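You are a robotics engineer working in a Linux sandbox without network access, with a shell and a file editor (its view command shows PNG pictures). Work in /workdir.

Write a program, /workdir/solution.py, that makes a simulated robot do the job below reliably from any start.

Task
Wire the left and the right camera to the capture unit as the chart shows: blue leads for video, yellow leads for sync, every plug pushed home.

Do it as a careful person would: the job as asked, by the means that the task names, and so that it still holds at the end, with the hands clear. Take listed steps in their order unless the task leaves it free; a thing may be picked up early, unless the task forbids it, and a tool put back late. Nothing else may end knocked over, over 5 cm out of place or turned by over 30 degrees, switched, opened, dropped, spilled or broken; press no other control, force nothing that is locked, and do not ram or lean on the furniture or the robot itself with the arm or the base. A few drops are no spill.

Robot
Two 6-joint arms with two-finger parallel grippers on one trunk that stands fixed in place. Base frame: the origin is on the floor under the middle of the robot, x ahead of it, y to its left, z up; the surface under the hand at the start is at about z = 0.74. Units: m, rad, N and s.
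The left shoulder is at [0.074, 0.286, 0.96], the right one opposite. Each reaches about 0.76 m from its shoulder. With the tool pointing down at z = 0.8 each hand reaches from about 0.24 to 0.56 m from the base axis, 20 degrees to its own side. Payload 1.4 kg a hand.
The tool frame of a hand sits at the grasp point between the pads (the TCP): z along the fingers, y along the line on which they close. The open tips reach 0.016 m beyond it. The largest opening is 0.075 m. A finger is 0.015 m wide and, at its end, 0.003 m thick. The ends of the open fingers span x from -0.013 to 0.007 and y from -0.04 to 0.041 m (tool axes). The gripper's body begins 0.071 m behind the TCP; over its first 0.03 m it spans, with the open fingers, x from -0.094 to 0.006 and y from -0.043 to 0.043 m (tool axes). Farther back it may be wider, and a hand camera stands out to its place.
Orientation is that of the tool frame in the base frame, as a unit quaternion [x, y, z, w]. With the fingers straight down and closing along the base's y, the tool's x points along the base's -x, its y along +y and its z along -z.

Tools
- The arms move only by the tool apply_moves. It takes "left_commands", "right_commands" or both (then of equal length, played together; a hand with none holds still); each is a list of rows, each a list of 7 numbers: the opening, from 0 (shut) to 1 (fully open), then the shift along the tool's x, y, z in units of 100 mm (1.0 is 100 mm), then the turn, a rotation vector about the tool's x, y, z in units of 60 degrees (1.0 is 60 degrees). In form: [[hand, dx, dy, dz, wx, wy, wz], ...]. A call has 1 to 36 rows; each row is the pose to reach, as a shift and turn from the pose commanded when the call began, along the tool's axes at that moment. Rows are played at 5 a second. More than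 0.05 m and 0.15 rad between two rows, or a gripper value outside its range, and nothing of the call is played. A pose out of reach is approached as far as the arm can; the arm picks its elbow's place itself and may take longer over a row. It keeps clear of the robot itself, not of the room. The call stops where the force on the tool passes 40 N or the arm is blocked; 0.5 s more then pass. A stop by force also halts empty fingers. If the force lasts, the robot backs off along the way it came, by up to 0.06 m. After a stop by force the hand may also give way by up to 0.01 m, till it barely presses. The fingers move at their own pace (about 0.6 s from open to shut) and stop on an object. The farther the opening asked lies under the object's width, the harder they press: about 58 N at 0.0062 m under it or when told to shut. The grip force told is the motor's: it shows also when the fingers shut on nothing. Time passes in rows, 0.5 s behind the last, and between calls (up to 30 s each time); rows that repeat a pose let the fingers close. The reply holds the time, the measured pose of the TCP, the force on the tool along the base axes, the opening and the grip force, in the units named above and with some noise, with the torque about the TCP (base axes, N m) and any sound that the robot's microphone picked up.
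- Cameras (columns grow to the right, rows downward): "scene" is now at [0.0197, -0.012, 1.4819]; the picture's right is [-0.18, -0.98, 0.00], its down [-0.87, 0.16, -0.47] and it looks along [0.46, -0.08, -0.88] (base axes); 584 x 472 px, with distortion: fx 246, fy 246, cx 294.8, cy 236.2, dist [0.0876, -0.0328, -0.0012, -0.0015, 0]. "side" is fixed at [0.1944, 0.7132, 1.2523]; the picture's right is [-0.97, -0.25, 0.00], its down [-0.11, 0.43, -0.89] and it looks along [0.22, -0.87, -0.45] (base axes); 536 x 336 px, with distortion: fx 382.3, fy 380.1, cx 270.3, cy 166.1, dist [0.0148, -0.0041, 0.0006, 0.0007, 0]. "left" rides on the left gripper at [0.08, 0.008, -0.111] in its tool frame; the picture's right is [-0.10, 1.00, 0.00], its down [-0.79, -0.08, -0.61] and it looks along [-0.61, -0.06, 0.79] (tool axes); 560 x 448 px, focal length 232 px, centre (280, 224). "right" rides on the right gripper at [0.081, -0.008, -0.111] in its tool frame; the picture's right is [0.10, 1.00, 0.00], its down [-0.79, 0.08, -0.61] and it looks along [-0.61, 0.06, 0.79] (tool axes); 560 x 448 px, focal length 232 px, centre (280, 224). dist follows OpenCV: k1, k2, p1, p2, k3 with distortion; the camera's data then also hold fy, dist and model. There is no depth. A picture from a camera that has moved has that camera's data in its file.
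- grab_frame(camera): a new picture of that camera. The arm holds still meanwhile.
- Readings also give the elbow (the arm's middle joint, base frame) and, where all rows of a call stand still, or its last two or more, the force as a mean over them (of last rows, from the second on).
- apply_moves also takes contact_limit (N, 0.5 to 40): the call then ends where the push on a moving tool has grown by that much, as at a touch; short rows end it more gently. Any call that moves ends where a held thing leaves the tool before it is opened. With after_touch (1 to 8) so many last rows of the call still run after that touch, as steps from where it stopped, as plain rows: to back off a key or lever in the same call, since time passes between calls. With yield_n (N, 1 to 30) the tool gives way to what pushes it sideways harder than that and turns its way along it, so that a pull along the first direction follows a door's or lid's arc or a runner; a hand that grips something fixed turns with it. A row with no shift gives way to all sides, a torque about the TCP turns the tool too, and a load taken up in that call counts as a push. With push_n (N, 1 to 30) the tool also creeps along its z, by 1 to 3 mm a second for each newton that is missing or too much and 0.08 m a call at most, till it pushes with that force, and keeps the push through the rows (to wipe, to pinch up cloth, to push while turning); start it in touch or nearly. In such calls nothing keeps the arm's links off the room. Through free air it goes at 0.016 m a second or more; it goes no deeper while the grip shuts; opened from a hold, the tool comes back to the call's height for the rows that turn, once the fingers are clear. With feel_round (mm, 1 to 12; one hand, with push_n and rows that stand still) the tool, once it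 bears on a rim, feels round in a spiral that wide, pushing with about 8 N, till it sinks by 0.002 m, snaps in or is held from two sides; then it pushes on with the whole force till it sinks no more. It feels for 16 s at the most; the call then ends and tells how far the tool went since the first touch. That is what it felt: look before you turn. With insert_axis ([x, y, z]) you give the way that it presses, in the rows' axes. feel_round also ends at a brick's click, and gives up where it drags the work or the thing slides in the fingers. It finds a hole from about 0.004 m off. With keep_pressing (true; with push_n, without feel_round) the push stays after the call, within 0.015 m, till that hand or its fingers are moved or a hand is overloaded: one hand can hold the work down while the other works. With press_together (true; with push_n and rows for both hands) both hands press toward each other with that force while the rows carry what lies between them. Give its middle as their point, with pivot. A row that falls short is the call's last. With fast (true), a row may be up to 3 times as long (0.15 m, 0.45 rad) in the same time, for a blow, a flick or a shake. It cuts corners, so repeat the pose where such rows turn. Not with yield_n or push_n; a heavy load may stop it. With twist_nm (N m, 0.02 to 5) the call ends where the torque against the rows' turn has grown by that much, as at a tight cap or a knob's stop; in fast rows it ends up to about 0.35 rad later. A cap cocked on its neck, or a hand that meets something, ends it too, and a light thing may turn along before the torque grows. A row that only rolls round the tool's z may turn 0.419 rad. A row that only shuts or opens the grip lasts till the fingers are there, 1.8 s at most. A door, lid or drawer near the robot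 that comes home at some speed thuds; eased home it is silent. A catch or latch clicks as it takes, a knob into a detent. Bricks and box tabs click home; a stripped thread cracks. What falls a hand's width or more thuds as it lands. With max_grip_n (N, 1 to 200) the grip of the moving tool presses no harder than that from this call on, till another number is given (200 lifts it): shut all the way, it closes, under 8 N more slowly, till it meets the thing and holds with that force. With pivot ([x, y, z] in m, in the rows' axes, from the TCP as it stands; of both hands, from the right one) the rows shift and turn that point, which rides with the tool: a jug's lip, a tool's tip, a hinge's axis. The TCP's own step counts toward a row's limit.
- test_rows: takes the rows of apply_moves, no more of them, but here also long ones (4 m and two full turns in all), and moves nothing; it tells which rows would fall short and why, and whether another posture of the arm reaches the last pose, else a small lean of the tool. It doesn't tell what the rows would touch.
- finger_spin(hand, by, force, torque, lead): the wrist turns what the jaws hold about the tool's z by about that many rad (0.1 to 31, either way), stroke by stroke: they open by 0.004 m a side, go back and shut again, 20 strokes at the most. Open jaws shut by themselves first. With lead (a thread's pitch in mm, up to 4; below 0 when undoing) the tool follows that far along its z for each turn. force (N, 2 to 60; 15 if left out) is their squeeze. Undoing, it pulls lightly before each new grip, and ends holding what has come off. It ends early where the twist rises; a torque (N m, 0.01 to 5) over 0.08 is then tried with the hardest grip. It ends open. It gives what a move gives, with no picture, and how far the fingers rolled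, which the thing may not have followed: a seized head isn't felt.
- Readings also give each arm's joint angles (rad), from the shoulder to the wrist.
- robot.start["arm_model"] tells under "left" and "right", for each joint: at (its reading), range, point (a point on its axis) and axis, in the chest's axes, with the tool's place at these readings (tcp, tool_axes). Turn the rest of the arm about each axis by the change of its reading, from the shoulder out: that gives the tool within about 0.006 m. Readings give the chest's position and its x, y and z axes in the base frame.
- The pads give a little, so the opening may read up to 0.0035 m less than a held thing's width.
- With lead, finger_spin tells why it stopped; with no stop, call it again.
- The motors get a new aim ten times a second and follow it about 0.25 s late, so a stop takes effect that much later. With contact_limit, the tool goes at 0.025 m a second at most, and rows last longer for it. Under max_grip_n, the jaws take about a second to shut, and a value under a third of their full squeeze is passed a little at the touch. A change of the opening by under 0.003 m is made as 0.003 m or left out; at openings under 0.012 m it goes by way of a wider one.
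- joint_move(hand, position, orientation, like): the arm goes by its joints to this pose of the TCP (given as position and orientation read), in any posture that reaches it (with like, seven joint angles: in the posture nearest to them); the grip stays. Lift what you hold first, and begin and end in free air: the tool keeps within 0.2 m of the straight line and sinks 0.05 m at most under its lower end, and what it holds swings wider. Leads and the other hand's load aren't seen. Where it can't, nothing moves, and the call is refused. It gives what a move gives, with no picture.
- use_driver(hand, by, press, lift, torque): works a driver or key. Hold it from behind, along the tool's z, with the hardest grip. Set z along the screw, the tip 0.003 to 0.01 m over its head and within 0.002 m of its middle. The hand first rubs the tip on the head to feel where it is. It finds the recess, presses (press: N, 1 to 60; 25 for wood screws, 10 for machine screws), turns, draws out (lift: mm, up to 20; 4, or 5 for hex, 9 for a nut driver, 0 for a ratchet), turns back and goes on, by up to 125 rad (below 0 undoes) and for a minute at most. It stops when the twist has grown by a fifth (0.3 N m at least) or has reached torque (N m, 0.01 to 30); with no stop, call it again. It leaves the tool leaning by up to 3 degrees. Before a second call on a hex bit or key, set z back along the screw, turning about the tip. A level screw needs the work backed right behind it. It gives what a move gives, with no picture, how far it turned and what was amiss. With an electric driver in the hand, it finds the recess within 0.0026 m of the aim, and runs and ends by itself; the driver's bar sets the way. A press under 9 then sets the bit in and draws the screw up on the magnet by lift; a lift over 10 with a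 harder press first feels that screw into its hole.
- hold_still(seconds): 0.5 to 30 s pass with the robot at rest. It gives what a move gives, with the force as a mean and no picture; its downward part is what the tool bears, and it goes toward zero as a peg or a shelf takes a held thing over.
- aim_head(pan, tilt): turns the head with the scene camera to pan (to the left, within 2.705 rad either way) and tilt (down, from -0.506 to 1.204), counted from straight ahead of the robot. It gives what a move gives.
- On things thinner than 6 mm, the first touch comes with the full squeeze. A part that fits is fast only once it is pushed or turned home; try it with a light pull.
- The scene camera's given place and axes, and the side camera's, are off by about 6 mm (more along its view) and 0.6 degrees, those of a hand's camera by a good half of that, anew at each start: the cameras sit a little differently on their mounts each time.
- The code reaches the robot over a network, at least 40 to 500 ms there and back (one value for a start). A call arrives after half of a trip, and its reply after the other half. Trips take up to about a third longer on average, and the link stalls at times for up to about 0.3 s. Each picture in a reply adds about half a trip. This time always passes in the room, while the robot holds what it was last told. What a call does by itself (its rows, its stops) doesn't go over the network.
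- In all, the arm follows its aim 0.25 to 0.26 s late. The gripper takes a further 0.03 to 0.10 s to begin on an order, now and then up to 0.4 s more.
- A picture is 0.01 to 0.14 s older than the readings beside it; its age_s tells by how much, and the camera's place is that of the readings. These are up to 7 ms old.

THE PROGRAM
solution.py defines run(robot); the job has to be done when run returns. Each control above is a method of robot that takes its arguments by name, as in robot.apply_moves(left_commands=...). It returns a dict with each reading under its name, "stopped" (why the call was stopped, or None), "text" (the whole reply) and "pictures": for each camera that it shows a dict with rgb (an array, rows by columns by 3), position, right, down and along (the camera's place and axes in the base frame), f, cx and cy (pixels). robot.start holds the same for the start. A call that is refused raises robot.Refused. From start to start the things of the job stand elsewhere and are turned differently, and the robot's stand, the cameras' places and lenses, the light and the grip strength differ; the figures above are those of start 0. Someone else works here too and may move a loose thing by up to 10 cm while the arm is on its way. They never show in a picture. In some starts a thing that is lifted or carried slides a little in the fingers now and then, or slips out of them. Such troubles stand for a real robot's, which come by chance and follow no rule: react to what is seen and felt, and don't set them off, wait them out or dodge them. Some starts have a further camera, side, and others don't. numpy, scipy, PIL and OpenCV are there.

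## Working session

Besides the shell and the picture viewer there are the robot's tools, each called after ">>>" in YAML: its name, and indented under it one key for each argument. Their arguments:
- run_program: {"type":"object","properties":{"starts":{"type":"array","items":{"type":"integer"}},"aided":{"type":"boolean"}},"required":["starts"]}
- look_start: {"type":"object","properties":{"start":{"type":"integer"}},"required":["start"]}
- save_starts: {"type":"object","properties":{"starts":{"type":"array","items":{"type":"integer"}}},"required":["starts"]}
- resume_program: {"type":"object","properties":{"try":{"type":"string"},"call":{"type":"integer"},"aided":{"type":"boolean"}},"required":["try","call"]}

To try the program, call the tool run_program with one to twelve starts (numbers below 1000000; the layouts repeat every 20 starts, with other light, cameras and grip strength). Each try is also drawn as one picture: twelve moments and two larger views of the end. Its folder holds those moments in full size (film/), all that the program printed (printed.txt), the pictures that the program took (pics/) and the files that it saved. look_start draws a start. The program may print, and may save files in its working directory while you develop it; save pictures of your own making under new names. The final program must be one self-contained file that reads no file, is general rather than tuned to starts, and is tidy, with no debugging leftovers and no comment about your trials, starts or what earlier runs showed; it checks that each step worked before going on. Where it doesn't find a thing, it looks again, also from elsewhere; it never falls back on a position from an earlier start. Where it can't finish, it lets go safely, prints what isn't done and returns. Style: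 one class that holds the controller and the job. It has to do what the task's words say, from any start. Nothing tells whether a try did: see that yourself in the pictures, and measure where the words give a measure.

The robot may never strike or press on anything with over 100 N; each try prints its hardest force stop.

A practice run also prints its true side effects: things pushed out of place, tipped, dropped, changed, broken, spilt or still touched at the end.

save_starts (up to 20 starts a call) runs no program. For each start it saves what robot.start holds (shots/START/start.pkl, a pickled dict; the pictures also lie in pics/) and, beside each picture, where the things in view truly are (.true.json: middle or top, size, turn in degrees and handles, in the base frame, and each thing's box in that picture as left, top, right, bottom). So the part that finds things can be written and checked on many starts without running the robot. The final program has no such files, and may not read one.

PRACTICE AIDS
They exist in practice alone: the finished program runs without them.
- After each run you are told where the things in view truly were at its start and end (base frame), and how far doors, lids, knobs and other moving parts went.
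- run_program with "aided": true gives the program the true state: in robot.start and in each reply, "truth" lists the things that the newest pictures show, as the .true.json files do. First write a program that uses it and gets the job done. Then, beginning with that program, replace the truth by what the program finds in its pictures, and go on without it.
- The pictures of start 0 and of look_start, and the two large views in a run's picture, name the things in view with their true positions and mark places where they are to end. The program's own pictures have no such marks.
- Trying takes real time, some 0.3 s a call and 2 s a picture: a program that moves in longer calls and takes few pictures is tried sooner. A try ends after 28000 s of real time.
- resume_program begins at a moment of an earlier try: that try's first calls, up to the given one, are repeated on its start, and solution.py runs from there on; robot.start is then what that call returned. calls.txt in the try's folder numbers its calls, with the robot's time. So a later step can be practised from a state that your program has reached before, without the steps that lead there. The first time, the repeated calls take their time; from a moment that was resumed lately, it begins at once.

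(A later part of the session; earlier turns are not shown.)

View /workdir/view/a.png

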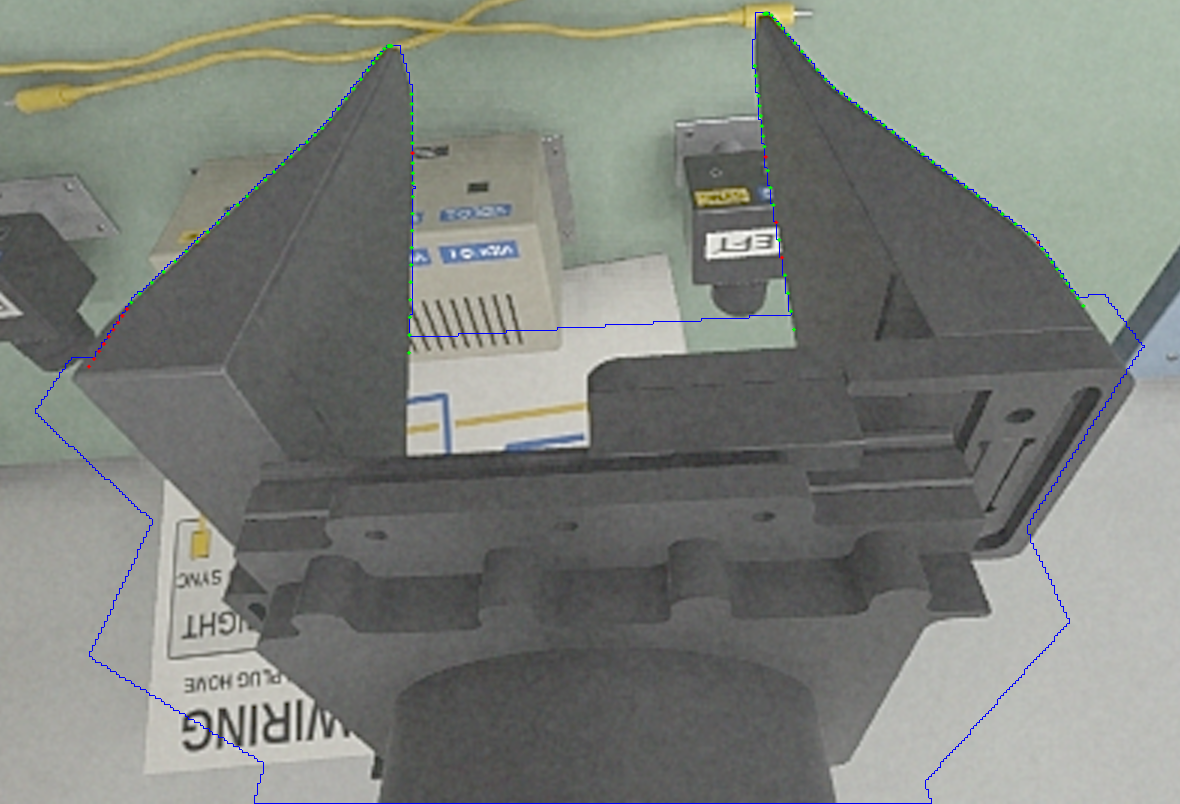

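```bash
cd /workdir; ls; ls src dev runs view | head -120; cat src/p1_geometry.py
```

```text
dev
pics
runs
shots
solution.py
src
start0
view
dev:
E.pkl
E2.pkl
a1.py
a2.py
a3.py
a4.py
a5.py
a6.py
a7.py
a8.py
ba.py
ba2.py
base.py
base2.py
lib.py
mont.py
vis0.py

runs:
002_start0
003_start0
004_start0

src:
p1_geometry.py
p2_vision.py

view:
a.png
b.png
"""Wire a stereo pair of cameras to its capture unit with four patch leads.

All seeing is done with the two hand cameras. The rig (unit and cameras) is the
reference: every picture that shows it also calibrates the arm that took it.
The joints are soft and sticky, so moves and pushes are planned joint by joint.
"""
from types import SimpleNamespace as Record

import cv2
import numpy as np

X, Y, Z = np.eye(3)
HANDS = ("left", "right")
SIDE = {"left": 1, "right": -1}
TABLE = 0.74
FULL_OPENING = 0.075


# ---------------------------------------------------------------- geometry

def rotation(vector):
    return cv2.Rodrigues(np.asarray(vector, float))[0]


def rotation_vector(matrix):
    axis = np.array([matrix[2, 1] - matrix[1, 2], matrix[0, 2] - matrix[2, 0],
                     matrix[1, 0] - matrix[0, 1]]) / 2
    sine = np.linalg.norm(axis)
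    return axis * np.arctan2(sine, (np.trace(matrix) - 1) / 2) / max(sine, 1e-12)


def frame(place=(0, 0, 0), axes=np.eye(3)):
    pose = np.eye(4)
    pose[:3, :3], pose[:3, 3] = axes, place
    return pose


def squared_up(axes):
    u, _, vt = np.linalg.svd(axes)
    return u @ vt


def quaternion_axes(quaternion):
    vector, w = np.array(quaternion[:3], float), quaternion[3]
    sine = np.linalg.norm(vector)
    return rotation(vector * 2 * np.arctan2(sine, w) / max(sine, 1e-12))


def twist(step):
    """The pose that a small shift and rotation vector lead to."""
    return frame(step[:3], rotation(step[3:]))


def untwist(pose):
    return np.r_[pose[:3, 3], rotation_vector(pose[:3, :3])]


def inverse(pose):
    return frame(-pose[:3, :3].T @ pose[:3, 3], pose[:3, :3].T)


def carry(pose, points):
    return np.asarray(points) @ pose[:3, :3].T + pose[:3, 3]


def shifted(pose, shift):
    return frame(pose[:3, 3] + shift, pose[:3, :3])


def pose_gap(start, end):
    """Shift and rotation vector from one pose to another, in the outer axes."""
    return np.r_[end[:3, 3] - start[:3, 3], rotation_vector(end[:3, :3] @ start[:3, :3].T)]


def heading(pose):
    return np.arctan2(pose[1, 0], pose[0, 0])


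def wrapped(angle):
    return (angle + np.pi) % (2 * np.pi) - np.pi


def level_pose(place, yaw):
    return frame(place, rotation(Z * yaw))


def hand_pose(place, yaw, lean):
    """A tool pose whose fingers point down, leaning forward toward yaw."""
    return frame(place, rotation(Z * yaw) @ rotation(-Y * lean) @ np.diag([-1.0, 1.0, -1.0]))


def spread(shift, degrees):
    """Covariance of a pose from its uncertainty in metres and in degrees."""
    return np.diag(np.r_[np.ones(3) * shift, np.radians(np.ones(3) * degrees)] ** 2)


# ---------------------------------------------------------------- one arm

MOVING_JOINTS = [0, 1, 3, 4, 5, 6]
STIFFNESS = np.array([80.0, 80.0, 80.0, 10.0, 10.0, 10.0])   # N m / rad
STICTION = np.array([9, 28, 20, 26, 17, 16]) / 1000          # rad that a joint trails
BACKLASH = np.array([3.0, 1.5, 0.0, 0.0, 3.0, 1.7]) / 1000
# What is calibrated: joint zeros, sag, the arm's base and the camera's mount.
CALIBRATION_SPREAD = np.r_[[0.035] * 6, [0.04] * 3, [0.012] * 3, [0.025] * 3,
                           [0.004] * 3, [0.008] * 3]


def nominal_mount(hand):
    along = np.array([-0.6092, -0.0595 * SIDE[hand], 0.7908])
    right = np.array([-0.0975 * SIDE[hand], 0.9952, 0.0])
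    return frame((0.080, 0.008 * SIDE[hand], -0.111),
                 squared_up(np.column_stack([right, np.cross(along, right), along])))


def new_arm(start, hand):
    model = start["arm_model"][hand]
    chest = np.array(start["chest position"])
    axes = np.array(model["axis"])[MOVING_JOINTS]
    return Record(
        hand=hand, zero=np.array(model["at"])[MOVING_JOINTS],
        limits=np.array(model["range"])[MOVING_JOINTS],
        points=np.array(model["point"])[MOVING_JOINTS] + chest,
        axes=axes / np.linalg.norm(axes, axis=1)[:, None],
        tool=frame(model["tcp"] + chest, squared_up(np.array(model["tool_axes"]).T)),
        calibration=np.zeros(len(CALIBRATION_SPREAD)), covariance=np.diag(CALIBRATION_SPREAD ** 2),
        mount=nominal_mount(hand), slack=np.zeros(6), opening=1.0, q=None, aim=None,
        stiction=STICTION.copy())


def forward(arm, q):
    """The tool's pose by the motors, and its Jacobian."""
    pose, axes, points = np.eye(4), np.empty((6, 3)), np.empty((6, 3))
    for i, angle in enumerate(q - arm.zero):
        axes[i], points[i] = pose[:3, :3] @ arm.axes[i], carry(pose, arm.points[i])
        turn = rotation(arm.axes[i] * angle)
        pose = pose @ frame(arm.points[i] - turn @ arm.points[i], turn)
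    pose = pose @ arm.tool
    return pose, np.vstack([np.cross(axes, pose[:3, 3] - points).T, axes.T])


def camera_pose(arm, q, calibration=None):
    """Where the hand's camera truly is at these joint angles."""
    c = arm.calibration if calibration is None else calibration
    q = q + c[:6]
    q[1:4] += c[6:9] * forward(arm, q)[1][2, 1:4]
    base = frame(arm.points[0]) @ twist(c[9:15]) @ frame(-arm.points[0])
    return base @ forward(arm, q)[0] @ nominal_mount(arm.hand) @ twist(c[15:])


def true_tool(arm, q):
    return camera_pose(arm, q) @ inverse(arm.mount)


def link_angles(arm):
    """The present angles of the links, which lag the motors by the gears' slack."""
    return arm.q - arm.slack


def solve_joints(arm, pose, q):
    """Joint angles near q that truly give this tool pose, or None."""
    q = q.copy()
    for _ in range(40):
        error = pose_gap(true_tool(arm, q), pose)
        if np.abs(error).max() < 3e-5:
            return q
        jacobian = forward(arm, q)[1]
        step = np.linalg.solve(jacobian.T @ jacobian + 1e-5 * np.eye(6), jacobian.T @ error)
        q += step / max(1.0, np.abs(step).max() / 0.3)
    return None


def joint_margin(arm, q):
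    if q is None:
        return -1.0
    margin = np.minimum(q - arm.limits[:, 0], arm.limits[:, 1] - q)
    margin[2] = min(margin[2], q[2] - 0.45)  # the elbow stays clearly bent
    return margin.min()


def seed_joints(arm, pose):
    """A usual posture, turned toward this pose."""
    toward = pose[:3, 3] - arm.points[0]
    q = np.array([np.arctan2(toward[1], toward[0]) * arm.axes[0, 2], 0.4, 2.0, 0.5, np.pi / 2, 0.0])
    q[5] = np.clip(arm.zero[5] + wrapped(heading(pose) - heading(forward(arm, np.r_[q[:3], q[1] + q[2] - 0.9,
        np.pi / 2, arm.zero[5]])[0])) * arm.axes[5, 2], -2.0, 2.0)
    return q


def read_joints(arm, reading):
    """Joint angles, refined with the more finely read pose of the tool."""
    q = np.array(reading[arm.hand + "_joint angles"])[MOVING_JOINTS]
    read = frame(reading[arm.hand + "_position"], quaternion_axes(reading[arm.hand + "_orientation"]))
    pose, jacobian = forward(arm, q)
    weighted = jacobian.T / np.r_[[0.00015] * 3, [0.001] * 3] ** 2
    return q + np.linalg.solve(weighted @ jacobian + np.eye(6) / 0.0008 ** 2, weighted @ pose_gap(pose, read))


def calibration_jacobian(arm, q):
    back = inverse(camera_pose(arm, q))
    return np.array([untwist(back @ camera_pose(arm, q, arm.calibration + 1e-5 * unit)) / 1e-5
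                     for unit in np.eye(len(arm.calibration))]).T
```

```bash
cd /workdir; cat src/p2_vision.py; cat dev/mont.py
```

```text
# ---------------------------------------------------------------- pictures

BLUE, YELLOW, LIGHT, DARK, NOT_GREEN, THIN_LINE = range(6)
CHANNELS = np.array([[-1, 0, 1], [0.5, 0.5, -1], [1 / 3] * 3, [-1 / 3] * 3, [0.5, -1, 0.5], [1 / 3] * 3], np.float32)
FINGER_TIP = np.array([0.006, 0.0, 0.016])    # the fingers' rear corner, lowest when the hand leans
# A finger's outer rear edge and its inner front edge: x, y beyond half the opening, z.
FINGER_BACK = np.array([[6, 2.0, 16], [6, 3.5, 9], [6, 6.0, 0], [6, 24.5, -45], [6, 26.0, -60]]) / 1000
FINGER_FRONT = np.array([[-5, 0.0, 16], [-20, 0.0, 0], [-45, 1.0, -26]]) / 1000


def new_view(picture):
    rgb = np.asarray(picture["rgb"], np.float32)[..., :3]
    return Record(rgb=rgb, f=picture["f"], centre=np.array([picture["cx"], picture["cy"]]) - 0.5,
                  channels=np.ascontiguousarray(np.vstack(np.moveaxis(rgb @ CHANNELS.T, 2, 0))),
                  size=np.array(rgb.shape[1::-1]), hidden=np.zeros(rgb.shape[:2], np.uint8), pose=None)


def project(view, points):
    """Pixels of points given in the camera's frame."""
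    return points[..., :2] / np.maximum(points[..., 2:], 1e-3) * view.f + view.centre


def pixels(view, points):
    return project(view, carry(inverse(view.pose), points))


def sample(image, uv, interpolation=cv2.INTER_LINEAR):
    uv = np.clip(uv, -10, 30000).astype(np.float32)
    return cv2.remap(image, uv[..., 0], uv[..., 1], interpolation)


def in_sight(view, uv, border=5):
    inside = ((uv >= border) & (uv < view.size - 1 - border)).all(-1)
    spot = np.where(inside[..., None], uv, 0).round().astype(int)
    return inside & (view.hidden[spot[..., 1], spot[..., 0]] == 0)


def fill_hull(mask, uv):
    hull = cv2.convexHull(np.clip(uv * 16, -1e5, 1e5).astype(np.int32))
    cv2.fillConvexPoly(mask, hull, 1, shift=4)


def finger_line(line, side, width):
    return (line + Y * width / 2) * [1, side, 1]


def gripper_mask(view, mount, width):
    mask = np.zeros_like(view.hidden)
    parts = [[(x, y, z) for x in (0.004, -0.09) for y in (-0.044, 0.044) for z in (-0.066, -0.09)],
             [(x, y, z) for x in (-0.015, -0.07) for y in (-0.033, 0.033) for z in (-0.08, -0.17)]]
    for side in (1, -1):
        back, front = finger_line(FINGER_BACK, side, width), finger_line(FINGER_FRONT, side, width)
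        inner = finger_line(FINGER_BACK * [1, 0, 1], side, width)
        parts += [[*back[:3], *inner[:3], *front[:2]], [*back[2:], *inner[2:], *front[1:]],
                  finger_line(np.array([(x, y, z) for x in (0.007, -0.05) for y in (-width / 2, 0.026)
                                        for z in (-0.059, -0.066)]), side, width)]
    for part in parts:
        fill_hull(mask, project(view, carry(inverse(mount), part)))
    return mask


def grown(mask, radius):
    return cv2.dilate(mask, cv2.getStructuringElement(cv2.MORPH_ELLIPSE, (2 * radius + 1,) * 2))


def find_edges(view, uv, normals, channel, reach):
    """How far along each normal the picture's edge lies, and whether there is one."""
    steps = np.arange(-reach - 2.5, reach + 2.51, 0.25)
    profile = 0
    for aside in (-0.7, 0, 0.7):
        spots = uv[:, None] + steps[:, None] * normals[:, None] + aside * normals[:, None, ::-1] * [-1, 1]
        spots = np.clip(spots, 1, view.size - 3)
        spots[..., 1] += view.size[1] * channel[:, None]
        profile = profile + sample(view.channels, spots, cv2.INTER_CUBIC) / 3
    k = np.arange(-10, 11) * 0.25
    step_kernel = k * np.exp(-k ** 2)
    line_kernel = (1 - 2 * k ** 2) * np.exp(-k ** 2)
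    windows = np.lib.stride_tricks.sliding_window_view(profile, len(k), axis=1)
    answer = np.where(channel[:, None] == THIN_LINE, windows @ (2 * line_kernel / np.abs(line_kernel).sum()),
                      windows @ (2 * step_kernel / np.abs(step_kernel).sum()))
    steps = steps[11:-11]
    before, middle, after = answer[:, :-2], answer[:, 1:-1], answer[:, 2:]
    peaks = (middle >= before) & (middle > after)
    best = np.arange(len(uv)), (peaks * middle * np.exp(-0.5 * (steps / reach) ** 2)).argmax(1)
    a, b, c = before[best], middle[best], after[best]
    return steps[best[1]] + 0.125 * (a - c) / np.minimum(a - 2 * b + c, -1e-6), peaks[best] & (b > 5)


def fit_outline(view, outline, guess, covariance, reaches, start=np.zeros(6)):
    """Move a model, posed in the camera's frame, onto the picture's edges.

    outline(pose) gives its edge points, their inward normals in the picture and their channels.
    """
    prior, step = np.linalg.inv(covariance), start.copy()
    fit = Record(pose=guess, step=step, information=np.zeros((6, 6)), hits=0, share=0.0)
    for reach in reaches:
        pose = guess @ twist(step)
        points, normals, channel = outline(pose)
        seen = carry(pose, points)
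        uv = project(view, seen)
        keep = in_sight(view, uv) & (seen[:, 2] > 0.02)
        if keep.sum() < 8:
            return fit
        points, normals, channel, seen, uv = points[keep], normals[keep], channel[keep], seen[keep], uv[keep]
        offset, found = find_edges(view, uv, normals, channel, reach)
        pull = np.c_[normals, -(normals * seen[:, :2]).sum(1) / seen[:, 2]] * view.f / seen[:, 2:] @ pose[:3, :3]
        jacobian = np.c_[pull, np.cross(points, pull)]
        change = np.zeros(6)
        for tolerance in reach * np.array([1.0, 0.5, 0.3, 0.2, 0.2]):
            weighted = jacobian.T * found / (1 + ((offset - jacobian @ change) / tolerance) ** 2) / 0.5 ** 2
            change = np.linalg.solve(weighted @ jacobian + prior, weighted @ offset - prior @ step)
        step = untwist(twist(step) @ twist(change))
    good = found & (np.abs(offset - jacobian @ change) < 0.6)
    return Record(pose=guess @ twist(step), step=step, information=weighted @ jacobian,
                  hits=int(good.sum()), share=float(good.mean()), uv=uv, good=good)


def edge(start, end, inward, facing, channel, count):
    """Rows of point, direction, inward direction, the face's normal and channel."""
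    start, end = np.array(start, float), np.array(end, float)
    points = start + ((np.arange(count) + 0.5) / count)[:, None] * (end - start)
    rest = np.r_[(end - start) / np.linalg.norm(end - start), inward, facing, channel]
    return np.hstack([points, np.tile(rest, (count, 1))])


def rectangle(middle, up, half_width, half_height, channel, long_count, short_count):
    wide, high, facing = Y * half_width, up * half_height, np.cross(up, Y)
    return np.vstack([rows for s in (1, -1) for rows in (
        edge(middle + s * high - 0.85 * wide, middle + s * high + 0.85 * wide, -s * up, facing, channel, long_count),
        edge(middle + s * wide - 0.7 * high, middle + s * wide + 0.7 * high, -s * Y, facing, channel, short_count))])


def circle(middle, radius, channel):
    out = np.array([np.cos(a) * Y + np.sin(a) * Z for a in np.arange(8) * np.pi / 4])
    return np.hstack([middle + radius * out, np.cross(X, out), -out, np.tile(np.r_[-X, channel], (8, 1))])


def edges_outline(view, edges, placed=np.eye(4)):
    """The outline, for fit_outline, of a table of edges that is placed in the fitted frame."""
    points = carry(placed, edges[:, :3])
    along, inward, facing = (edges[:, k:k + 3] @ placed[:3, :3].T for k in (3, 6, 9))
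    channel = edges[:, 12].astype(int)

    def outline(pose):
        sight = inverse(pose)[:3, 3] - points
        front = (sight * facing).sum(1) / np.linalg.norm(sight, axis=1) > np.where(channel >= DARK, 0.05, 0.25)
        uv, ahead, inside = (project(view, carry(pose, points + 1e-4 * way)) for way in (0, along, inward))
        normals = (ahead - uv)[:, ::-1] * [-1, 1]
        normals *= (np.sign((normals * (inside - uv)).sum(1)) / (np.linalg.norm(normals, axis=1) + 1e-12))[:, None]
        return points[front], normals[front], channel[front]
    return outline


def finger_edges(width):
    rows = []
    for side in (1, -1):
        back, front = finger_line(FINGER_BACK, side, width), finger_line(FINGER_FRONT, side, width)
        rows += [edge(a, b, -side * Y, X, DARK, n) for a, b, n in zip(back, back[1:], (4, 6, 20, 10))]
        rows += [edge(a, b, side * Y, X, DARK, 10) for a, b in zip(front, front[1:])]
        rows.append(edge(back[0] - side * 0.0004 * Y, back[0] - side * 0.0012 * Y, -Z, X, DARK, 5))
    return np.vstack(rows)


# ---------------------------------------------------------------- the rig
# Its frame lies on the table under the middle of the unit's face; x points into the sockets.

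VIDEO, SYNC = BLUE, YELLOW
KIND_NAME = {VIDEO: "video", SYNC: "sync"}
UNIT_HEIGHT, CAMERA_HEIGHT, CAMERA_OFFSET = 0.050, 0.055, 0.240


def socket_place(device, hand, kind):
    """The socket for one camera's video or sync, on that camera or on the unit."""
    if device == "unit":
        return np.array([0, (0.052 if kind == VIDEO else -0.052) + 0.026 * SIDE[hand], UNIT_HEIGHT])
    return np.array([0, CAMERA_OFFSET * SIDE[hand] + (0.018 if kind == VIDEO else -0.018), CAMERA_HEIGHT])


def rig_edges():
    rows = [rectangle(Z * (UNIT_HEIGHT - 0.037), Z, 0.055, 0.0055, DARK, 20, 3)]
    for hand in HANDS:
        for kind in (VIDEO, SYNC):
            unit, camera = socket_place("unit", hand, kind), socket_place("camera", hand, kind)
            rows += [rectangle(unit + Z * 0.021, Z, 0.021, 0.005, kind, 10, 3),
                     rectangle(unit + [0.01856, 0, 0.03545], X, 0.0232, 0.0087, kind, 8, 3),
                     rectangle(camera + Z * 0.0201, Z, 0.01475, 0.0052, kind, 8, 3)]
            if kind == VIDEO:
                rows += [rectangle(unit, Z, 0.00655, 0.0045, DARK, 4, 3),
                         rectangle(camera, Z, 0.0068, 0.0049, THIN_LINE, 4, 3)]
            else:
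                rows += [circle(unit, 0.0021, DARK), circle(camera, 0.0025, THIN_LINE)]
        middle = np.array([0, CAMERA_OFFSET * SIDE[hand], CAMERA_HEIGHT])
        rows += [rectangle(middle + [0.0305, 0, 0.0306], X, 0.02825, 0.0116, LIGHT, 10, 5),
                 edge(middle + [0.001, -0.031, -0.0189], middle + [0.001, 0.031, -0.0189], Z, -X, DARK, 14)]
        for s in (1, -1):
            rows += [edge(middle + [0.002, s * 0.0357, -0.015], middle + [0.002, s * 0.0357, 0.026], -s * Y, -s * Y, DARK, 8),
                     edge(middle + [0.004, s * 0.0357, -0.0189], middle + [0.062, s * 0.0357, -0.0189], Z, s * Y, DARK, 10)]
    return np.vstack(rows)


RIG_EDGES = rig_edges()


def colour_maps(view, blur):
    """How blue and how yellow each pixel is, whatever its brightness."""
    rgb = cv2.GaussianBlur(view.rgb, (0, 0), blur)
    red, green, blue = np.moveaxis(rgb / (rgb.sum(2, keepdims=True) + 45), 2, 0)
    return blue - (red + green) / 2, np.minimum(red, green) - blue


def rig_guesses(view, count):
    """Places of the rig at which its coloured labels best match the picture."""
    blue, yellow = colour_maps(view, 1.2)
    tint = np.clip(blue - cv2.medianBlur(blue, 5) * 0, 0, 0.12) - np.clip(yellow - 0.05, 0, 0.12)
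    tint = np.where(view.hidden, 0, tint).astype(np.float32)
    marks, weights = [], []
    for hand in HANDS:
        for kind in (VIDEO, SYNC):
            unit, camera = socket_place("unit", hand, kind), socket_place("camera", hand, kind)
            sign = 1 if kind == VIDEO else -1
            for aside in (-Y, Y):
                marks += [unit + Z * 0.021 + 0.014 * aside, unit + [0.0186, 0, 0.035] + 0.014 * aside,
                          unit + 0.014 * aside, unit + [0.045, 0, 0.035] + 0.014 * aside]
                weights += [sign, sign, -sign, -sign]
            marks += [camera + Z * 0.02, camera]
            weights += [sign, -sign]
    xs, ys = np.arange(0.38, 0.72, 0.005), np.arange(-0.3, 0.3, 0.006)
    grid = np.stack(np.meshgrid(xs, ys, [TABLE], indexing="ij"), -1).reshape(-1, 3)
    guesses = []
    for yaw in np.radians(np.arange(-30, 31, 2.5)):
        score = sample(tint, pixels(view, grid[:, None] + np.array(marks) @ rotation(Z * yaw).T)) @ weights
        guesses.append((score.max(), level_pose(grid[score.argmax()], yaw)))
    return [pose for _, pose in sorted(guesses, key=lambda guess: -guess[0])[:count]]


def fit_rig(view, rig, covariance, reaches, start=np.zeros(6)):
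    """The fit's step is what the rig seems to have moved about the camera."""
    return fit_outline(view, edges_outline(view, RIG_EDGES, inverse(view.pose) @ rig), np.eye(4),
                       covariance, reaches, start)

import sys,cv2,numpy as np
def mont(files,out,cols=2,scale=1.0,crop=None,labels=None):
    ims=[]
    for i,f in enumerate(files):
        im=cv2.imread(f) if isinstance(f,str) else f
        if im is None: im=np.zeros((100,100,3),np.uint8)
        if crop: im=im[crop[1]:crop[3],crop[0]:crop[2]]
        if scale!=1: im=cv2.resize(im,None,fx=scale,fy=scale,interpolation=cv2.INTER_CUBIC)
        im=im.copy()
        lab=labels[i] if labels else (f[-30:] if isinstance(f,str) else str(i))
        cv2.putText(im,lab,(3,12),0,0.4,(0,0,255),1)
        ims.append(im)
    H=max(i.shape[0] for i in ims);W=max(i.shape[1] for i in ims)
    rows=(len(ims)+cols-1)//cols
    M=np.zeros((rows*H,cols*W,3),np.uint8)
    for k,im in enumerate(ims):
        r,c=divmod(k,cols);M[r*H:r*H+im.shape[0],c*W:c*W+im.shape[1]]=im
    cv2.imwrite(out,M)
```

```bash
cd /workdir; cat solution.py; cat dev/base2.py | head -150
```

```text
import time, pickle
import numpy as np, cv2
from scipy.spatial.transform import Rotation as Rot
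np.set_printoptions(precision=4,suppress=True,linewidth=200)
def tool_R(yaw,pitch,roll=0):
    R0=np.diag([-1.,1,-1])
    return Rot.from_euler('z',yaw,degrees=True).as_matrix()@Rot.from_euler('x',roll,degrees=True).as_matrix()@Rot.from_euler('y',-pitch,degrees=True).as_matrix()@R0
class B:
    def __init__(s,robot):
        s.r=robot; s.st=robot.start; s.g={'left':1.,'right':1.}; s.log=[]
    def pose(s,h):
        return np.array(s.st[h+'_position']),Rot.from_quat(s.st[h+'_orientation']).as_matrix()
    def rows(s,h,p,R,step=0.04,astep=0.14,hold=1):
        p0,R0=s.pose(h)
        d=R0.T@(np.array(p)-p0); w=Rot.from_matrix(R0.T@R).as_rotvec()
        n=int(max(1,np.ceil(np.linalg.norm(d)/step),np.ceil(np.linalg.norm(w)/astep)))
        return [[s.g[h],*(d*min(1,k/n)*10),*(w*min(1,k/n)/np.radians(60))] for k in range(1,n+1+hold)]
    def call(s,name,**kw):
        t=time.time(); r=getattr(s.r,name)(**kw)
        if 'left_position' in r: s.st=r
        s.log.append((name,kw,r))
        print(name,'%.1fs'%(time.time()-t),'t',r.get('time'),'stopped',r.get('stopped'),list(r.get('pictures',{})))
        return r
    def go(s,h,p,R,**kw):
        r=s.call('apply_moves',**{h+'_commands':s.rows(h,p,R)},**kw)
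        p1,R1=s.pose(h)
        print('   err',(p1-p)*1000,np.degrees(Rot.from_matrix(R1@R.T).as_rotvec()),'F',r[h+'_contact_force'],'q',r[h+'_joint angles'])
        return r
    def save(s):
        pickle.dump(s.log,open('log.pkl','wb'))
class Kin:
    def __init__(s,start,h):
        m=start['arm_model'][h]; ix=[0,1,3,4,5,6]
        s.q0=np.array(m['at'])[ix]; s.lim=np.array(m['range'])[ix]
        s.pt=np.array(m['point'])[ix]+[0,0,0.96]; s.ax=np.array(m['axis'])[ix]; s.ax/=np.linalg.norm(s.ax,axis=1)[:,None]
        s.p0=np.array(m['tcp'])+[0,0,0.96]; s.R0=Rot.from_matrix(np.array(m['tool_axes']).T).as_matrix()
    def fk(s,q,jac=False):
        R=np.eye(3);t=np.zeros(3);A=[];P=[]
        for i in range(6):
            A.append(R@s.ax[i]);P.append(R@s.pt[i]+t)
            Ri=cv2.Rodrigues(s.ax[i]*(q[i]-s.q0[i]))[0]
            t=t+R@(s.pt[i]-Ri@s.pt[i]);R=R@Ri
        p=R@s.p0+t
        if jac:
            A=np.array(A);P=np.array(P)
            return p,R@s.R0,np.vstack([np.cross(A,p-P).T,A.T])
        return p,R@s.R0
    def ik(s,p,R,q):
        q=np.array(q,float)
        for _ in range(50):
            p1,R1,J=s.fk(q,True); e=np.r_[p-p1,cv2.Rodrigues(R@R1.T)[0].ravel()]
            if np.abs(e).max()<1e-6: break
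            dq=np.linalg.solve(J.T@J+1e-6*np.eye(6),J.T@e); q+=dq/max(1,np.abs(dq).max()/0.3)
        return q
def Q(r,h): return np.array(r[h+'_joint angles'])[[0,1,3,4,5,6]]
class C(B):
    def jm(s,h,p,R):
        r=s.call('joint_move',hand=h,position=list(map(float,p)),orientation=list(map(float,Rot.from_matrix(R).as_quat())))
        s.cmd[h]=(np.array(p),R); s.log[-1]+=(dict(s.cmd),)
        return r
    def mv(s,pl=None,pr=None,step=0.03,astep=0.13,hold=0):
        T={'left':pl,'right':pr}; T={h:t for h,t in T.items() if t is not None}; D={};n=1
        for h,(p,R) in T.items():
            p0,R0=s.cmd[h]; d=R0.T@(np.array(p)-p0); w=Rot.from_matrix(R0.T@R).as_rotvec(); D[h]=d,w
            n=int(max(n,np.ceil(np.linalg.norm(d)/step),np.ceil(np.linalg.norm(w)/astep)))
        kw={h+'_commands':[[s.g[h],*(d*min(1,k/n)*10),*(w*min(1,k/n)/np.radians(60))] for k in range(1,n+1+hold)] for h,(d,w) in D.items()}
        r=s.call('apply_moves',**kw)
        for h,t in T.items(): s.cmd[h]=(np.array(t[0]),t[1])
        s.log[-1]+=(dict(s.cmd),)
        return r

def run(robot):
    b=C(robot); b.cmd={}; h='right'; K=Kin(robot.start,h)
    R=tool_R(0,30); b.g[h]=0.2
    P=np.array([0.44,-0.11,0.785])
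    b.jm('left',np.array([0.3,0.3,0.95]),R); b.jm('right',P+[0,0,.08],R)
    def show(r,txt=False):
        q=Q(r,h);p,Rr=b.pose(h)
        print('  cmd',b.cmd[h][0],'p',p,'rot',np.degrees(Rot.from_matrix(Rr@R.T).as_rotvec()).round(1),'F',r[h+'_contact_force'],r[h+'_torque'],'dq',((K.ik(*b.cmd[h],q)-q)*1000).round())
        if txt: print([l for l in r['text'].split('\n') if not l.startswith(('left','right_','chest','head'))])
    show(b.mv(None,(P,R)))
    b.call('grab_frame',camera=h)
    for k in (20,30,40,50,60,75,90,60,30,0):
        r=b.mv(None,(P+[k/1000,0,0],R),hold=3);show(r)
        if r['stopped']: break
    ax=(R.T@[1,0,0]).tolist()
    show(b.mv(None,(P+[.02,0,0],R),hold=1))
    r=b.call('apply_moves',right_commands=[[0.2,0,0,0,0,0,0]]*15,push_n=12,insert_axis=ax);show(r,1)
    r=b.call('hold_still',seconds=1);show(r)
    show(b.mv(None,(P,R),hold=1))
    r=b.call('apply_moves',right_commands=[[0.2,*(np.array(ax)*.1*k),0,0,0] for k in range(1,9)],contact_limit=6);show(r,1)
    r=b.call('hold_still',seconds=1);show(r)
    r=b.call('apply_moves',right_commands=[[0.2,*(np.array(ax)*-.3),0,0,0]]*2);show(r,1)
    b.jm('right',P,R);show(b.mv(None,(P+[.025,0,0],R),hold=1))
    r=b.call('apply_moves',right_commands=[[0.2,0,0,0,0,0,0]]*15,push_n=15,insert_axis=ax,feel_round=3);show(r,1)
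    r=b.call('hold_still',seconds=1);show(r)
    r=b.call('apply_moves',right_commands=[[0.2,*(np.array(ax)*-.3),0,0,0]]*2);show(r,1)
    b.save()
import time, pickle
import numpy as np, cv2
from scipy.spatial.transform import Rotation as Rot
np.set_printoptions(precision=4,suppress=True,linewidth=200)
def tool_R(yaw,pitch,roll=0):
    R0=np.diag([-1.,1,-1])
    return Rot.from_euler('z',yaw,degrees=True).as_matrix()@Rot.from_euler('x',roll,degrees=True).as_matrix()@Rot.from_euler('y',-pitch,degrees=True).as_matrix()@R0
class B:
    def __init__(s,robot):
        s.r=robot; s.st=robot.start; s.g={'left':1.,'right':1.}; s.log=[]
    def pose(s,h):
        return np.array(s.st[h+'_position']),Rot.from_quat(s.st[h+'_orientation']).as_matrix()
    def rows(s,h,p,R,step=0.04,astep=0.14,hold=1):
        p0,R0=s.pose(h)
        d=R0.T@(np.array(p)-p0); w=Rot.from_matrix(R0.T@R).as_rotvec()
        n=int(max(1,np.ceil(np.linalg.norm(d)/step),np.ceil(np.linalg.norm(w)/astep)))
        return [[s.g[h],*(d*min(1,k/n)*10),*(w*min(1,k/n)/np.radians(60))] for k in range(1,n+1+hold)]
    def call(s,name,**kw):
        t=time.time(); r=getattr(s.r,name)(**kw)
        if 'left_position' in r: s.st=r
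        s.log.append((name,kw,r))
        print(name,'%.1fs'%(time.time()-t),'t',r.get('time'),'stopped',r.get('stopped'),list(r.get('pictures',{})))
        return r
    def go(s,h,p,R,**kw):
        r=s.call('apply_moves',**{h+'_commands':s.rows(h,p,R)},**kw)
        p1,R1=s.pose(h)
        print('   err',(p1-p)*1000,np.degrees(Rot.from_matrix(R1@R.T).as_rotvec()),'F',r[h+'_contact_force'],'q',r[h+'_joint angles'])
        return r
    def save(s):
        pickle.dump(s.log,open('log.pkl','wb'))
class Kin:
    def __init__(s,start,h):
        m=start['arm_model'][h]; ix=[0,1,3,4,5,6]
        s.q0=np.array(m['at'])[ix]; s.lim=np.array(m['range'])[ix]
        s.pt=np.array(m['point'])[ix]+[0,0,0.96]; s.ax=np.array(m['axis'])[ix]; s.ax/=np.linalg.norm(s.ax,axis=1)[:,None]
        s.p0=np.array(m['tcp'])+[0,0,0.96]; s.R0=Rot.from_matrix(np.array(m['tool_axes']).T).as_matrix()
    def fk(s,q,jac=False):
        R=np.eye(3);t=np.zeros(3);A=[];P=[]
        for i in range(6):
            A.append(R@s.ax[i]);P.append(R@s.pt[i]+t)
            Ri=cv2.Rodrigues(s.ax[i]*(q[i]-s.q0[i]))[0]
            t=t+R@(s.pt[i]-Ri@s.pt[i]);R=R@Ri
        p=R@s.p0+t
        if jac:
            A=np.array(A);P=np.array(P)
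            return p,R@s.R0,np.vstack([np.cross(A,p-P).T,A.T])
        return p,R@s.R0
    def ik(s,p,R,q):
        q=np.array(q,float)
        for _ in range(50):
            p1,R1,J=s.fk(q,True); e=np.r_[p-p1,cv2.Rodrigues(R@R1.T)[0].ravel()]
            if np.abs(e).max()<1e-6: break
            dq=np.linalg.solve(J.T@J+1e-6*np.eye(6),J.T@e); q+=dq/max(1,np.abs(dq).max()/0.3)
        return q
def Q(r,h): return np.array(r[h+'_joint angles'])[[0,1,3,4,5,6]]
class C(B):
    def jm(s,h,p,R):
        r=s.call('joint_move',hand=h,position=list(map(float,p)),orientation=list(map(float,Rot.from_matrix(R).as_quat())))
        s.cmd[h]=(np.array(p),R); s.log[-1]+=(dict(s.cmd),)
        return r
    def mv(s,pl=None,pr=None,step=0.03,astep=0.13,hold=0):
        T={'left':pl,'right':pr}; T={h:t for h,t in T.items() if t is not None}; D={};n=1
        for h,(p,R) in T.items():
            p0,R0=s.cmd[h]; d=R0.T@(np.array(p)-p0); w=Rot.from_matrix(R0.T@R).as_rotvec(); D[h]=d,w
            n=int(max(n,np.ceil(np.linalg.norm(d)/step),np.ceil(np.linalg.norm(w)/astep)))
        kw={h+'_commands':[[s.g[h],*(d*min(1,k/n)*10),*(w*min(1,k/n)/np.radians(60))] for k in range(1,n+1+hold)] for h,(d,w) in D.items()}
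        r=s.call('apply_moves',**kw)
        for h,t in T.items(): s.cmd[h]=(np.array(t[0]),t[1])
        s.log[-1]+=(dict(s.cmd),)
        return r
```

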